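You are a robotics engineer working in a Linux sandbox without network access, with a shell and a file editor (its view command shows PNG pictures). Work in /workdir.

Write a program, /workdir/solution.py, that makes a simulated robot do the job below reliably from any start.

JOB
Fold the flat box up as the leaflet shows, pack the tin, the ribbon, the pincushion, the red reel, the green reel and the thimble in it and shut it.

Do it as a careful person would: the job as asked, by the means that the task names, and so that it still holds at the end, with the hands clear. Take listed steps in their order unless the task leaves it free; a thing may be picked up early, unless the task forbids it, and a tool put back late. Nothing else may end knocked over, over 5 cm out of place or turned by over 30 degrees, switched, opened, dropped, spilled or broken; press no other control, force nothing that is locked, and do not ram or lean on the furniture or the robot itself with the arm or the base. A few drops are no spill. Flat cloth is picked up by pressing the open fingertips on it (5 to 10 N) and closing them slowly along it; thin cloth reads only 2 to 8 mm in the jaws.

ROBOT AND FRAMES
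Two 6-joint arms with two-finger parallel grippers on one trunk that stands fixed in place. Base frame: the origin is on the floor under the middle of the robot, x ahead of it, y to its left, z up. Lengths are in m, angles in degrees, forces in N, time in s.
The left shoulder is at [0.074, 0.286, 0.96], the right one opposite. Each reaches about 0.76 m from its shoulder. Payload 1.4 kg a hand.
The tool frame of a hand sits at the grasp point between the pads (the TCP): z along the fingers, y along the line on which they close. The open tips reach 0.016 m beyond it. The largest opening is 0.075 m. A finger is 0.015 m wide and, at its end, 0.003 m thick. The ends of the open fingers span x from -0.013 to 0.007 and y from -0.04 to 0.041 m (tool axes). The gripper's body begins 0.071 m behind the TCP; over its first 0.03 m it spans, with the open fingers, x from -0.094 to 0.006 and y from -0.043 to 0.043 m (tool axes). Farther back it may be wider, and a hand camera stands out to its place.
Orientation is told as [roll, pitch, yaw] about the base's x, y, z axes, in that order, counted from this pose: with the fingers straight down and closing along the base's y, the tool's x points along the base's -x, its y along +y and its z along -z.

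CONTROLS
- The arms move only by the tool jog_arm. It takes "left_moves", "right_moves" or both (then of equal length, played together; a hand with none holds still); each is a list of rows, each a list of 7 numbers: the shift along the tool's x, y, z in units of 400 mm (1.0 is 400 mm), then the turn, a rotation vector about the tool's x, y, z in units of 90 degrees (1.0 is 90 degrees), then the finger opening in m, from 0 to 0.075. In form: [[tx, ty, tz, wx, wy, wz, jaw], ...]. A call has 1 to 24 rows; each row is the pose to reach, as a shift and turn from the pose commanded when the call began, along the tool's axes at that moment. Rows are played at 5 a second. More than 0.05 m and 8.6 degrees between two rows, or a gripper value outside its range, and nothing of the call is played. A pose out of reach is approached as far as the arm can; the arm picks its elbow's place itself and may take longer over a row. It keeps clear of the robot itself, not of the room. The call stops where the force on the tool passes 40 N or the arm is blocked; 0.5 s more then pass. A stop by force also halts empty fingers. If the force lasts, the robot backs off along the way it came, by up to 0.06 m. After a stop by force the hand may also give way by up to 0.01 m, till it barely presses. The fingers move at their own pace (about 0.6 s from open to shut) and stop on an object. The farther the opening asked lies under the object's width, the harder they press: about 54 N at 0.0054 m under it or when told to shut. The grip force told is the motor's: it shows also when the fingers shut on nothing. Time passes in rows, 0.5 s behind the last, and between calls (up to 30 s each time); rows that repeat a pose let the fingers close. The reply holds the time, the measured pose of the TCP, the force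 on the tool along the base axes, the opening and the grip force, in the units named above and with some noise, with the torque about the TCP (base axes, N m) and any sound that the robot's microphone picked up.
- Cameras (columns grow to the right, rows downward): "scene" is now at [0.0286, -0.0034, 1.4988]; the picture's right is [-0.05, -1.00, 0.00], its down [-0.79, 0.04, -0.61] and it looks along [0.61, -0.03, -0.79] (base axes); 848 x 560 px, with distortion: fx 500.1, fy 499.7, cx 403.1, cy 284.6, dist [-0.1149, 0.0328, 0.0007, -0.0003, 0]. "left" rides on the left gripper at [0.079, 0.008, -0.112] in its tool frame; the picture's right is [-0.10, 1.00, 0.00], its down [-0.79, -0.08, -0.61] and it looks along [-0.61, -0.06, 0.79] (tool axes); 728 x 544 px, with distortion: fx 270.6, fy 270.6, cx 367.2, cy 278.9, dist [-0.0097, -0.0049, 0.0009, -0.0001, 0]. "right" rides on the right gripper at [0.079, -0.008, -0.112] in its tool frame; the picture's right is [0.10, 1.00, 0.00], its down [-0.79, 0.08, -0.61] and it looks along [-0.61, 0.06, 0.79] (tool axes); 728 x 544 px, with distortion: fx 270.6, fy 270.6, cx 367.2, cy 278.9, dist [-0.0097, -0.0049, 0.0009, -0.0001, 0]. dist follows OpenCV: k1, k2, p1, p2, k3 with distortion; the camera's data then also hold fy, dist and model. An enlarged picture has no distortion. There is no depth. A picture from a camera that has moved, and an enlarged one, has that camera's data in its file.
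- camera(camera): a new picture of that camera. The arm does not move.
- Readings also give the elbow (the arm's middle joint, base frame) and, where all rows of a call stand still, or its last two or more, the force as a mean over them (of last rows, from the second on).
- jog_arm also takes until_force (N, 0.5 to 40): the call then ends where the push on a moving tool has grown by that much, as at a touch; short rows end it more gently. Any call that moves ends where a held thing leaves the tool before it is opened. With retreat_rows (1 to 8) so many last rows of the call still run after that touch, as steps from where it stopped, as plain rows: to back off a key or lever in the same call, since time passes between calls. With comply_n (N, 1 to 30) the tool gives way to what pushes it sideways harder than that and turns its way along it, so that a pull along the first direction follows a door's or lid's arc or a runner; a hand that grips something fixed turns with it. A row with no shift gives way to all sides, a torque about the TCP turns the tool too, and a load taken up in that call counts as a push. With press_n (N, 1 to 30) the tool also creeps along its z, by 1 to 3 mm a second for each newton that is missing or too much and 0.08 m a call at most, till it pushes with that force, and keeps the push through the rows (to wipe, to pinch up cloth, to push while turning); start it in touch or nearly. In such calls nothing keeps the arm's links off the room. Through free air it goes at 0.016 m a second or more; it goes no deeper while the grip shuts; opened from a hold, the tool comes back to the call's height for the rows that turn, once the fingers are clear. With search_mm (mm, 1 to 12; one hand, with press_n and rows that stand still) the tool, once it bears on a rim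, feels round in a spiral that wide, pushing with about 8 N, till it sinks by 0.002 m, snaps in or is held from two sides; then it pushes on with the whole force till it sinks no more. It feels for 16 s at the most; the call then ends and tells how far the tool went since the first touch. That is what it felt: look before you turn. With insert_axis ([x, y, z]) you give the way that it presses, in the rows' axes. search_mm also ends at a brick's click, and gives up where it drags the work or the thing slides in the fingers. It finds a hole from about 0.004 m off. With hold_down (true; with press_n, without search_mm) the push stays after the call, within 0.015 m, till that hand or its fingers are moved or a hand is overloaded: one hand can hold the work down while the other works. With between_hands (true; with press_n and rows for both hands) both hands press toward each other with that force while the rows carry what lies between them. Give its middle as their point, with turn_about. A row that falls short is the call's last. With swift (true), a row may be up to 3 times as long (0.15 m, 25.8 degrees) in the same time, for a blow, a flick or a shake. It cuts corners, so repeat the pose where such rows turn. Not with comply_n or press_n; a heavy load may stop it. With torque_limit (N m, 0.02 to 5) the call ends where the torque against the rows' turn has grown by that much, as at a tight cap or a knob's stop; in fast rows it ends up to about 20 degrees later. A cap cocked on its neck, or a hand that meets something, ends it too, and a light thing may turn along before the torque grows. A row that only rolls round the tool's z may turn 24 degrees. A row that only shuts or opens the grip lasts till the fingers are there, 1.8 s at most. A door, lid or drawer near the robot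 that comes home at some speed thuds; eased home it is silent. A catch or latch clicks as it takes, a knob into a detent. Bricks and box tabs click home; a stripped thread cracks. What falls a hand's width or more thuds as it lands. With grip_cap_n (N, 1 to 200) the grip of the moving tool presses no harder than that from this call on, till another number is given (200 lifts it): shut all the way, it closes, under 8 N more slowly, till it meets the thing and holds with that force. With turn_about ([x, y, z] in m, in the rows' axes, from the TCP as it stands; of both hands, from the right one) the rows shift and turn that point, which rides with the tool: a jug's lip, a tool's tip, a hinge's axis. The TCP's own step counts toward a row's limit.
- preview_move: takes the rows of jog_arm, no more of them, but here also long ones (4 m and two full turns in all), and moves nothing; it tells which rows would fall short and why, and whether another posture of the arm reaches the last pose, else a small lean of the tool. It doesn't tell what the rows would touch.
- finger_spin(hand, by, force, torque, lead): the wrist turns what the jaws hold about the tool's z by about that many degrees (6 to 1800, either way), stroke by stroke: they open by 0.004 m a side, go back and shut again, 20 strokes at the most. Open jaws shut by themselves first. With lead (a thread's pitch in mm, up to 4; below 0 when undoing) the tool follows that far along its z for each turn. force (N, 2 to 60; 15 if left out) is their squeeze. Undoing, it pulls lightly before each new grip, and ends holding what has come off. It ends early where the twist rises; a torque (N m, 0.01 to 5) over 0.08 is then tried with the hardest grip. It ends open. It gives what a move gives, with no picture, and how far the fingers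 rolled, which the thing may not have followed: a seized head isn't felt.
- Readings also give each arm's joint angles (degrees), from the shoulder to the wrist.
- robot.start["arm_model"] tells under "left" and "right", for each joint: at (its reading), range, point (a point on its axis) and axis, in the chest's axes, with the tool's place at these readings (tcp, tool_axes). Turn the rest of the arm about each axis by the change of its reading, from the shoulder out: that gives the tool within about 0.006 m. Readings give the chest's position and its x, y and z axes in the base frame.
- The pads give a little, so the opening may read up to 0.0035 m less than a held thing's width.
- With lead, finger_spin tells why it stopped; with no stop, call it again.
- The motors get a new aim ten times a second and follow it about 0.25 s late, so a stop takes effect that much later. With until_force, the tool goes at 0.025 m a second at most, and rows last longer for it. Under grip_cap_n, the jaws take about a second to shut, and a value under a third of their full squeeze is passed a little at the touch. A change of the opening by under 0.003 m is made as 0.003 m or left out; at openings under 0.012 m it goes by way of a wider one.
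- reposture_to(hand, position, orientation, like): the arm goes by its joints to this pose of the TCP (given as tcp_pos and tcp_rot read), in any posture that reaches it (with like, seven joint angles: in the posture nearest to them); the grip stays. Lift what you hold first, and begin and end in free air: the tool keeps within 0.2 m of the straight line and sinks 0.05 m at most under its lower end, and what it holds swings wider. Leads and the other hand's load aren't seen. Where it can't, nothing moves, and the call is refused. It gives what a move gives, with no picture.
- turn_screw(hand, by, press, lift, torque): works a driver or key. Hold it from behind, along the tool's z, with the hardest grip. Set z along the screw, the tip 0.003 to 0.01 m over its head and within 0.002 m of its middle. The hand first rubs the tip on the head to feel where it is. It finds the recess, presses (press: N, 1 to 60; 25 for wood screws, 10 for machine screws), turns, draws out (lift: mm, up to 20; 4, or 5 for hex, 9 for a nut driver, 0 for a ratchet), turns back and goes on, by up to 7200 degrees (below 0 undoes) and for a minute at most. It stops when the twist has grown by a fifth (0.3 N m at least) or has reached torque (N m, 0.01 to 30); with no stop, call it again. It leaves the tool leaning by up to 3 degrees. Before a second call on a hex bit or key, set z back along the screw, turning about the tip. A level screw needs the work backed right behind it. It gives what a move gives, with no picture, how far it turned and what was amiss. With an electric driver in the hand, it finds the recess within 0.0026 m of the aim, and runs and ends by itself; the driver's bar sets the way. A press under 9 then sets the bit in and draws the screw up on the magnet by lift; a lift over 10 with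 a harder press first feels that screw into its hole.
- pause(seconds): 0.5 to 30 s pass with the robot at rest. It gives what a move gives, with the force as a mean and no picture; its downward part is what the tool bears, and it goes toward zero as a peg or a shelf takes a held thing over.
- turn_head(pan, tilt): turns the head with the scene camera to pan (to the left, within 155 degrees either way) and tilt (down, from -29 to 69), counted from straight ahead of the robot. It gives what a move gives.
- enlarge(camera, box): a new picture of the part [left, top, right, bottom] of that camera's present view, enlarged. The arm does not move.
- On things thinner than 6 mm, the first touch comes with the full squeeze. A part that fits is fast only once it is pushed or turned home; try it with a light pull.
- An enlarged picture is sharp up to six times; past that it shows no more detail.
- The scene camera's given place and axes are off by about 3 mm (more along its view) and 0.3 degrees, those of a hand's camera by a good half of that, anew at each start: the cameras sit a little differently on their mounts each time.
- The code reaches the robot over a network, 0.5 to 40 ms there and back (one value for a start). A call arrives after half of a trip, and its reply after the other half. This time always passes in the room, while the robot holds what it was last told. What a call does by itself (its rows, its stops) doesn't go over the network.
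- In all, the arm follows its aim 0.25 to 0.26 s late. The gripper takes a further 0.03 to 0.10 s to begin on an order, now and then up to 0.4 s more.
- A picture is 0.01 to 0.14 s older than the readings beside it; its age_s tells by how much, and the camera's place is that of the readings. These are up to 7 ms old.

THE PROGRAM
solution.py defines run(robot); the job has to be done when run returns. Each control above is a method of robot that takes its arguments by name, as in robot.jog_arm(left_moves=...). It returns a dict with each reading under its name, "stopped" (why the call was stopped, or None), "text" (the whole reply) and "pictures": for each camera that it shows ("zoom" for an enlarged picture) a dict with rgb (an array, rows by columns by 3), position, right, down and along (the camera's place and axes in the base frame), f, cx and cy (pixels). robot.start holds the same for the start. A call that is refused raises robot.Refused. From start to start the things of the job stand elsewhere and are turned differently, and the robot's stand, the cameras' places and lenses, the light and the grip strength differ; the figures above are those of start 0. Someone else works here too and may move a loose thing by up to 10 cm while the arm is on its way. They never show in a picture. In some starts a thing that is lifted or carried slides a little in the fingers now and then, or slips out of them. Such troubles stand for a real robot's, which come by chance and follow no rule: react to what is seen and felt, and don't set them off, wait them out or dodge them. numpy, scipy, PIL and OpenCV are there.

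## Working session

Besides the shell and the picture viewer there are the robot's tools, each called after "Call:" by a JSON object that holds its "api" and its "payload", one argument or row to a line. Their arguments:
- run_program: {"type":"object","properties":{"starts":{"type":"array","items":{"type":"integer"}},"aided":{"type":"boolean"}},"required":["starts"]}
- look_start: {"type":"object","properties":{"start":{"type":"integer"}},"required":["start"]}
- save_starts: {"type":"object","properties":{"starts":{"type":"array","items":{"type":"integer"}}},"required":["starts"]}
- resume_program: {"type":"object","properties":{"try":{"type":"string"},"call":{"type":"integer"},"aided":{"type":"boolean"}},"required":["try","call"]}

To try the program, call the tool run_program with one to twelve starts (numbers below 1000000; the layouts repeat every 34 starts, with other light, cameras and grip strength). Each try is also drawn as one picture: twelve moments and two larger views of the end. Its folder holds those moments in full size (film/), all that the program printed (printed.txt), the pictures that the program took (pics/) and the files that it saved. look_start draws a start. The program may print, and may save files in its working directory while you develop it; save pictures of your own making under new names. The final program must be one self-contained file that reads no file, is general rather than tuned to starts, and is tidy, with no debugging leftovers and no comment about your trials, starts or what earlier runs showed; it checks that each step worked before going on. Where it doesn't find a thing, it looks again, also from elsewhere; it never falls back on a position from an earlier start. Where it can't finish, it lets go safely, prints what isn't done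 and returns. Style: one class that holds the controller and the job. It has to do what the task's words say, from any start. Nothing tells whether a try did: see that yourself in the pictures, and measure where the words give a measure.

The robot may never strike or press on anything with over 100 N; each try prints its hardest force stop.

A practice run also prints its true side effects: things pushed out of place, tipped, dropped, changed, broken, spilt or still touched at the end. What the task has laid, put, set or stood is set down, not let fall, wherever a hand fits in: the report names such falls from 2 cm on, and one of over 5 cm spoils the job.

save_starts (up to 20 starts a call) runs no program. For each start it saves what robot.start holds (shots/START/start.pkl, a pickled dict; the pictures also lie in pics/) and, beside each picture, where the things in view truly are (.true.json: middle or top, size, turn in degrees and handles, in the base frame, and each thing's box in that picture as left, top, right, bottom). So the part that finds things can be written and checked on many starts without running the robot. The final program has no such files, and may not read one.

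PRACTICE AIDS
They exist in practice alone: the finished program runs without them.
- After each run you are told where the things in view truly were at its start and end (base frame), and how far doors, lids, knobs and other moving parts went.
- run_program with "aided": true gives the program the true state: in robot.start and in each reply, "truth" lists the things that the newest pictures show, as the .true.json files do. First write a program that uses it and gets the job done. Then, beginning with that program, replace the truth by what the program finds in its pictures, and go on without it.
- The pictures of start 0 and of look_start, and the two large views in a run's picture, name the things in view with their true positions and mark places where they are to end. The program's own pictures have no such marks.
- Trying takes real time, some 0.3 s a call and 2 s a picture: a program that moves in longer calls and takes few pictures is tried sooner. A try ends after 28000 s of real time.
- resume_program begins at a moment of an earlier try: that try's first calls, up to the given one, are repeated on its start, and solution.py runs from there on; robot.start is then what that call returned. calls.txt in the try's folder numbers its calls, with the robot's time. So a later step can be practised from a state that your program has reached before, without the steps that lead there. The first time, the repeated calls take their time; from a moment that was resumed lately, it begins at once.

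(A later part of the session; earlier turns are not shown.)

```bash
cd /workdir && sed -n 1,420p solution.py
```

```text
"""Folds a flat mailer box, packs six sewing things in it and shuts it. Lengths are in mm."""
from contextlib import suppress
from types import SimpleNamespace

import cv2
import numpy as np
from scipy.linalg import block_diag
from scipy.spatial import ConvexHull
from scipy.spatial.transform import Rotation

LEFT, RIGHT, SCENE = 'left', 'right', 'scene'
HANDS = (LEFT, RIGHT)
X, Y, Z = np.eye(3)
ZERO = np.zeros(3)


class Failed(Exception):
    """A step did not have the effect that it should have."""


class Slipped(Failed):
    """What the fingers held has left them."""


def unit(v):
    return np.asarray(v, float) / np.linalg.norm(v)


def sin(degrees):
    return np.sin(np.radians(degrees))


def cos(degrees):
    return np.cos(np.radians(degrees))


def rotation(vector):
    return cv2.Rodrigues(np.asarray(vector, float))[0]


def rotation_vector(matrix):
    return Rotation.from_matrix(matrix).as_rotvec()


def pose(position=ZERO, axes=np.eye(3)):
    result = np.eye(4)
    result[:3, :3], result[:3, 3] = axes, position
    return result


def shift(x=0, y=0, z=0):
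    return pose((x, y, z))


def turn(axis, degrees, point=ZERO):
    """The turn about the line through point."""
    axes = rotation(unit(axis) * np.radians(degrees))
    return pose(point - axes @ point, axes)


def apply(frame, points):
    return np.asarray(points, float) @ frame[:3, :3].T + frame[:3, 3]


def inverse(frame):
    return pose(-frame[:3, 3] @ frame[:3, :3], frame[:3, :3].T)


def blend(a, b, share):
    return pose(a[:3, 3] + share * (b[:3, 3] - a[:3, 3]),
                a[:3, :3] @ rotation(share * rotation_vector(a[:3, :3].T @ b[:3, :3])))


def stages(a, b, length, degrees):
    """How many steps of that length and turn lead from one pose to the other."""
    angle = np.degrees(np.linalg.norm(rotation_vector(a[:3, :3].T @ b[:3, :3])))
    return max(1, int(np.ceil(max(np.linalg.norm(b[:3, 3] - a[:3, 3]) / length, angle / degrees))))


def tool(tip, along, camera):
    """The pose with the fingertips at tip, the fingers pointing along and the camera on the given side."""
    z = unit(along)
    x = unit(camera - z * (z @ camera))
    return pose(tip, np.c_[x, np.cross(z, x), z])


def leaning(toward, degrees):
    """Straight down, tipped so that the fingers point that many degrees toward a level direction."""
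    return unit(toward) * sin(degrees) - Z * cos(degrees)


def level(heading):
    return X * cos(heading) + Y * sin(heading)


def slanted(tip, heading, lean, roll=0):
    """The pose whose fingers point toward a heading by lean, with the camera behind them and then rolled."""
    return tool(tip, leaning(level(heading), lean), -level(heading)) @ turn(Z, roll)


def key(target, jaw=None, force=ZERO, moment=ZERO, rows=1):
    """A point of a path: fingertip pose, opening, and the force and moment that the hand exerts there."""
    return target, jaw, np.r_[force, moment].astype(float), rows


def bulge(axes, direction, height=0):
    """How far the shut fingers stand out from the middle of their tips in a direction, up to a height above it."""
    corners = np.array([(x, y, 0) for x in (7.5, -7.5) for y in (2.5, -2.5)]) @ axes.T
    edges = np.array([(x, y, -1) for x in (0, -0.95) for y in (0.29, -0.29)]) @ axes.T
    lengths = np.clip((height - corners[:, 2]) / np.maximum(edges[:, 2], 0.1), 0, 70) if height else np.zeros(4)
    return max((corners @ direction).max(), ((corners + edges * lengths[:, None]) @ direction).max())


def ramp(x, *pairs):
    """The value at x of the broken line through x0, y0, x1, y1 and so on."""
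    return np.interp(x, pairs[::2], pairs[1::2])


def swung(out, angle):
    """The direction along a panel that stands at the angle, and the direction in which it folds on."""
    return out * cos(angle) + Z * sin(angle), Z * cos(angle) - out * sin(angle)


# The arms.
MOVING = [0, 1, 3, 4, 5, 6]                                # the joints of a reading that exist
STIFFNESS = np.array([80e3, 80e3, 80e3, 10e3, 10e3, 10e3])   # N mm per radian
FRICTION = np.radians([0.22, 1.35, 1.0, 0.8, 0.75, 0.85])    # how far a joint trails its command
MOST_STRAIN = np.radians(16.5)                             # a joint that trails more counts as blocked
TIP = shift(-3, 0, 12.5)                                   # between the fingertips, in the tool frame
DOWN = np.diag([-1.0, 1, -1])                              # the tool's axes at roll, pitch and yaw 0
OPEN = 75
TRUNK = 160, 790, 850                                      # front, bottom and top of the block under the arms

# Places for the head and the hands: at rest, to watch the box (from its middle), to find the arms' offsets, to search.
HEAD_TURNS = [(6, 60), (18, 52), (-8, 52)]
PARK = {LEFT: tool((300, 520, 900), leaning((1, 1, 0), 15), -X - Y),
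        RIGHT: tool((300, -400, 900), leaning((1, 0, 0), 15), -X)}
WATCH = {LEFT: slanted((-35, 255, 190), -75, 27), RIGHT: slanted((0, -200, 170), 90, 27)}
GAUGE = {LEFT: [slanted((400, 430, 900), -90, 10), slanted((400, 170, 920), 0, 0),
                slanted((440, 110, 860), 90, 0), slanted((400, 370, 860), -90, 47, -90)],
         RIGHT: [slanted((400, -50, 920), 90, 15), slanted((370, 40, 900), 0, 15),
                 slanted((420, 120, 860), 92, 45, 50), slanted((370, 120, 860), 88, 40, -70)]}
LOOKOUTS = [slanted((330, -170, 940), 10, 10), slanted((480, -120, 940), 20, 30), slanted((400, 60, 980), 60, 20)]

# Ways to take a thing: the fingers' lean, and how far they stay short of its middle.
SLANTS = [(22, 0), (30, 0), (40, 0), (50, 0), (55, 0), (58, 0), (55, 7), (58, 7), (55, 14), (1, 0)]
FARTHEST = 738                                                # from the shoulder, for getting round a thing
CARRY = 49                                                    # lifts a held thing just over the standing ones
LIFTS = [(-8, 4.5), (12, 3), (-22, 6), (22, 4.5), (2, 7.5)]   # places along an edge, and leans, for taking it up

# The blank: where its creases lie, and how wide the panels are. Its far side is the one away from the robot.
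SIDE, WALL, EAR, CARD = 86.5, 53.5, 63.3, 3
FRONT, BACK, LID, FLAP, WING = -66.5, 66.5, 119.6, 243.1, 82


def mirrored(half):
    return half + [(-x, y) for x, y in half[::-1]]


def blank():
    """Each panel: its parent, a point of its crease, the way outward from that, and its outline when flat."""
    panels = {
        'base': (None, ZERO, X, mirrored([(SIDE, FRONT), (SIDE, BACK)])),
        'front': ('base', FRONT * Y, -Y, mirrored([(SIDE, FRONT), (88, -71.5), (88, -119.5)])),
        'top': ('front', -119.5 * Y, -Y, mirrored([(84, -119.5), (84, -126.3)])),
        'inner': ('top', -126.3 * Y, -Y, mirrored([(83.5, -126.3), (81.2, -177), (66, -177), (62.8, -180),
                                                   (32.8, -180), (28.5, -177)])),
        'back': ('base', BACK * Y, Y, mirrored([(87, BACK), (87, LID)])),
        'lid': ('back', LID * Y, Y, mirrored([(83, LID), (83, FLAP)])),
        'flap': ('lid', FLAP * Y, Y, mirrored([(77.3, FLAP), (65.5, 287.7)]))}
    for sign, name in ((1, 'far'), (-1, 'near')):
        def outline(points, along=1):
            return [(sign * x, along * y) for x, y in points]
        panels[name + ' side'] = ('base', sign * SIDE * X, sign * X,
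                                  outline([(SIDE, -63.5), (140, -63.5), (140, 63.5), (SIDE, 63.5)]))
        panels[name + ' wing'] = ('lid', sign * WING * X, sign * X,
                                  outline([(WING, 126.3), (92, 128.3), (100, 133.5), (109, 143.5), (118.5, 158),
                                           (127.6, 176), (127.6, 218.7), (WING, 237.5)]))
        for along, end in ((1, ' back ear'), (-1, ' front ear')):
            panels[name + end] = (name + ' side', along * EAR * Y, along * Y,
                                  outline([(90, EAR), (138.2, EAR), (138.2, 103), (128, 123), (90, 123)], along))
    return panels


PANELS = blank()


def folded(angles):
    """How each panel is moved from where it lies flat, with the creases at these angles."""
    frames = {}
    for name, (parent, point, out, _) in PANELS.items():
        fold = turn(np.cross(out, Z), angles.get(name, 0), point + Z * CARD / 2)
        frames[name] = frames[parent] @ fold if parent else fold
    return frames


def one_finger(tip, out, lean, jaw, force, tilt=0, rows=1, camera=Y):
    """The key at which the outer of the open fingers exerts a force with its tip. The fingers point inward
    by lean and away from the camera's side by tilt."""
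    hand = turn(np.cross(Z, out), lean) @ turn(np.cross(camera, Z), -tilt) @ tool(ZERO, -Z, camera)
    middle = tip - hand[:3, 1] * np.sign(hand[:3, 1] @ out) * jaw / 2
    return key(shift(*middle) @ hand, jaw, force, np.cross(tip - middle, force), rows)


def nudge(y, z, lean, force=ZERO, rows=1, x=0):
    """The key at which shut fingers that point toward the front by lean push on the card."""
    return key(shift(x, y, z) @ turn(X, -lean) @ tool(ZERO, -Z, -X), 0, force, rows=rows)


def slab(outline):
    """Points along a panel's edges, the edges' directions, and the planes that bound the panel."""
    corners = np.c_[outline, np.zeros(len(outline))]
    points, directions = [], []
    for a, b in zip(corners, np.roll(corners, 1, 0)):
        count = int(np.linalg.norm(b - a) / 5)
        points += [a + (b - a) * (k + 0.5) / count + Z * z for k in range(count) for z in (0, CARD)]
        directions += [unit(b - a)] * 2 * count
    planes = ConvexHull(np.vstack([corners, corners + Z * CARD])).equations
    return np.array(points), np.array(directions), np.unique(planes.round(5), axis=0)


def carried(name):
    """The panel and all that hang on it."""
    return [name] + [other for child, panel in PANELS.items() if panel[0] == name for other in carried(child)]


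SLABS = {name: slab(panel[3]) for name, panel in PANELS.items()}
CREASES = list(PANELS)[1:]
OWNERS = np.concatenate([[name] * len(SLABS[name][0]) for name in PANELS])


def interior(name, margin=9):
    """Points all over a panel that keep a margin from its edges."""
    points = grid(np.array([0, 50, CARD / 2]), 250, 10).reshape(-1, 3)
    upright = SLABS[name][2][SLABS[name][2][:, 2] == 0]
    return points[(points @ upright[:, :3].T + upright[:, 3]).max(1) < -margin]


def covered(frames, eye, rays):
    """Which of the rays from the eye meet one of these panels."""
    result = np.zeros(len(rays), bool)
    for name, frame in frames.items():
        planes = SLABS[name][2] @ inverse(frame)
        slopes = planes[:, :3] @ rays.T + 1e-12
        lengths = -(planes @ np.r_[eye, 1])[:, None] / slopes
        result |= np.where(slopes < 0, lengths, 0).max(0) < np.where(slopes > 0, lengths, np.inf).min(0)
    return result


# What is estimated from pictures, in mm and degrees: the errors of the cameras' mounts, the joints' offsets,
# the errors of the arms' stands, the box's place and turn, and the creases' angles.
MOUNTS = {LEFT: slice(0, 6), RIGHT: slice(6, 12), SCENE: slice(12, 18)}
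OFFSETS = {LEFT: slice(18, 24), RIGHT: slice(24, 30)}
STANDS = {LEFT: slice(30, 36), RIGHT: slice(36, 42)}
PLACE, ANGLES = slice(42, 46), slice(46, 46 + len(CREASES))
TABLE = 740
GUESS = np.r_[[0] * 18, [0, 0.7, 0.7, 0, 0, 0] * 2, [0, 0, 0, 0, -0.9, 0] * 2, 420, 160, TABLE, 0, [0] * len(CREASES)]
DOUBT = np.r_[[0.9, 0.9, 2.5, 0.15, 0.15, 0.15] * 2, 3, 3, 6, 0.3, 0.3, 0.3, [0.5, 0.5, 0.7, 3, 2, 3] * 2,
              [99, 99, 99, 0.25, 0.4, 0.1] * 2, 50, 50, 0.7, 10, [0.3] * len(CREASES)]
WOBBLE = np.array([1.2, 1.2, 1.2, 0.25, 0.25, 0.25])        # what is off anew in each picture


def small(motion):
    """The pose of a shift and a rotation vector in degrees."""
    return pose(motion[:3], rotation(np.radians(motion[3:])))


def pixels(view, points):
    """Where points of the camera's frame lie in the picture."""
    depth = np.maximum(points[..., 2], 1)
    x, y = points[..., 0] / depth, points[..., 1] / depth
    k1, k2, p1, p2, k3 = view.lens
    r = np.minimum(x * x + y * y, 3)
    scale = 1 + r * (k1 + r * (k2 + r * k3)) + 2 * (p1 * y + p2 * x)
    return np.stack([x * scale + p2 * r, y * scale + p1 * r], -1) * view.focal + view.centre


def sample(image, at):
    return cv2.remap(image, np.clip(at, -9, 9999).astype(np.float32), None, cv2.INTER_LINEAR)


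def tints(rgb):
    """The smoothed picture, and each pixel's warmth and greenness."""
    smooth = cv2.GaussianBlur(rgb.astype(np.float32), (0, 0), 1) + 2
    red, green, blue = np.log(smooth).transpose(2, 0, 1)
    return smooth, np.dstack([red - blue, green - (red + blue) / 2])


def table_tint(rgb):
    """The tint of the bluest large area."""
    smooth, tint = tints(rgb)
    tint = tint[smooth.max(2) > 45]
    warmth = np.percentile(tint[:, 0], 5)
    for _ in range(3):
        warmth, greenness = np.median(tint[np.abs(tint[:, 0] - warmth) < 0.12], axis=0)
    return np.array([warmth, greenness])


def colours(rgb, table):
    """Each pixel's tint relative to the table, what speaks for card (1) or table (-1), and a contrast
    that steps up from table to card."""
    smooth, tint = tints(rgb)
    tint -= table
    plain = (np.abs(tint[..., 1]) < 0.22) & (smooth.max(2) > 22)
    evidence = plain * (1.0 * (np.abs(tint[..., 0] - 0.95) < 0.33) - (np.abs(tint[..., 0]) < 0.2))
    contrast = smooth[..., 0] - np.exp(table[0] + 0.42) * smooth[..., 2]
    return tint, evidence.astype(np.float32), contrast.astype(np.float32)


def grid(centre, reach, step):
    """Points of a level square; x grows with the column and y with the row."""
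    x, y = np.meshgrid(*[np.arange(-(reach // step), reach // step + 1) * step] * 2)
    return centre + np.dstack([x, y, 0 * x])


def thing(radius, height, shown, middle, warmth, greenness, grasp, slot, heading=90):
    """A round thing. The part of it whose tint lies in these ranges has the radius shown and its middle that high.
    The fingertips take it at the height grasp, and they set it down at its slot in the box with that heading."""
    return SimpleNamespace(radius=radius, height=height, shown=shown, middle=middle, grasp=grasp,
                           tints=np.transpose([warmth, greenness]), slot=np.r_[slot, 0], heading=heading)


THINGS = {'tin': thing(24, 20, 24, 10, (-3, -0.3), (-0.5, 0.1), 13, (-42, 28)),
          'ribbon': thing(23, 20, 23, 11, (1.2, 4), (0.22, 2), 13, (0, -15)),
          'pincushion': thing(23, 28, 21, 14, (0.4, 1.15), (-0.8, -0.24), 12, (42, 28)),
          'red reel': thing(16, 30, 16, 16, (1.12, 4), (-2, -0.38), 17, (-50, -22)),
          'green reel': thing(16, 30, 16, 16, (-1, 0.65), (0.33, 2), 17, (50, -22)),
          'thimble': thing(9, 23, 7, 16, (0.22, 0.6), (-0.12, 0.12), 13, (0, 30), 0)}


def hand_balls(jaw):
    """Balls (x, y, z, radius) that cover fingers, gripper and camera, in the fingertips' frame."""
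    finger = [(0, 2, -4, 6), (-5, 4, -20, 10), (-5, 7, -42, 13), (-29, 7, -44, 13)]
    finger += [(x, 12, -70, 14) for x in (-5, -27, -49, -71)]
    balls = [(x, side * (jaw / 2 + y), z, radius) for x, y, z, radius in finger for side in (1, -1)]
    balls += [(x, y, -96, 16) for x in (-7, -41, -75) for y in (-29, 0, 29)]
    balls += [(-41, 0, z, 31) for z in (-117, -142, -167)]
    return np.array(balls + [(93, 0, -134, 18), (58, 0, -139, 8), (23, 0, -139, 8)])


def hand_hulls(jaw):
    """The corners of each finger and of the gripper's body, in the fingertips' frame."""
    finger = [(x, y, 4) for x in (-9, 9) for y in (-1, 4)] + [(x, y, -74) for x in (-86, 11) for y in (-1, 28)]
    body = [(x, y, z) for x in (-94, 11) for y in (-50, 50) for z in (-74, -110)]
    return [(finger + jaw / 2 * Y) * (1, side, 1) for side in (1, -1)] + [np.array(body)]


def trunk_gaps(frame, balls):
    """How far the balls are ahead of the trunk and above or below it, and how far the arm's guard keeps them."""
    x, _, z = apply(frame, balls[:, :3]).T
    kept = balls[:, 3] + np.where(balls[:, 2] > -74, 10, 22) * (balls[:, 0] <= 0)
    return x - TRUNK[0], np.abs(z - np.clip(z, *TRUNK[1:])), kept


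def off_trunk(frame, gap=14):
    """The fingertip pose (base frame), moved forward as far as the hand needs to pass the robot's trunk."""
    ahead, above, kept = trunk_gaps(frame, hand_balls(OPEN))
    room = (kept + gap) ** 2 - above ** 2
    return shift(x=max(0, np.where(room > 0, np.sqrt(np.abs(room)) - ahead, 0).max())) @ frame


class BoxPacker:
    """Controller, vision and job. Paths are given in the frame self.box: its origin is on the table
    under the middle of the box's base, x runs along the front wall and y toward the lid."""

    def __init__(self, robot):
        self.robot = robot
        self.state = dict(robot.start)
        self.spread = np.diag(DOUBT ** 2)
        self.adopt(GUESS.copy())
        self.chain, self.tints, self.sounds = {}, {}, []
        self.places, self.packed, self.crossed, self.held = {}, {}, set(), {}
        self.misses = dict.fromkeys(THINGS, 0)
        self.goal, self.sent, self.jaw, self.trunk_gap = {}, {}, {}, 3
        self.load, self.bias, self.lead, self.strain = {}, {}, {}, {}
        chest = pose(np.multiply(self.state['chest position'], 1000), np.transpose(self.state['chest axes']))
        for hand in HANDS:
            model = robot.start['arm_model'][hand]
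            axes = np.array(model['axis'])[MOVING] @ chest[:3, :3].T
            end = Rotation.from_matrix(np.transpose(model['tool_axes'])).as_matrix()
            self.chain[hand] = dict(
                zero=np.radians(model['at'])[MOVING], limits=np.radians(model['range'])[MOVING].T,
                points=apply(chest, np.array(model['point'])[MOVING] * 1000),
                axes=axes / np.linalg.norm(axes, axis=1)[:, None],
                tip=chest @ pose(np.multiply(model['tcp'], 1000), end) @ TIP)
            self.jaw[hand] = self.width(hand)
            self.trust(hand)

    # ---------------------------------------------------------------- readings and kinematics

    def call(self, name, **arguments):
        """Uses one of the robot's controls and keeps the readings; a refusal counts as a stop."""
        try:
            reply = getattr(self.robot, name)(**arguments)
        except self.robot.Refused as refusal:
            return {'stopped': f'{name} was refused: {refusal}', 'text': ''}
        self.state.update(reply)
        self.sounds.append(str(reply.get('heard')))
        return reply

    def width(self, hand):
        return self.state[hand + '_grip_width'] * 1000

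    def forward(self, hand, joints):
        """The fingertip pose and its Jacobian at these joint angles."""
        chain, frame, points, axes = self.chain[hand], np.eye(4), [], []
        for point, axis, angle in zip(chain['points'], chain['axes'], joints - chain['zero']):
            points.append(apply(frame, point))
            axes.append(frame[:3, :3] @ axis)
            step = rotation(axis * angle)
            frame = frame @ pose(point - step @ point, step)
        frame = frame @ chain['tip']
        return frame, np.vstack([np.cross(axes, frame[:3, 3] - points).T, np.transpose(axes)])

    def actual(self, hand, joints):
        """As forward, for joint readings and with what is known of the arm's errors."""
        frame, jacobian = self.forward(hand, joints + self.offset[hand])
        return self.stand[hand] @ frame, jacobian

    def solve(self, hand, target, joints, firm=200):
```

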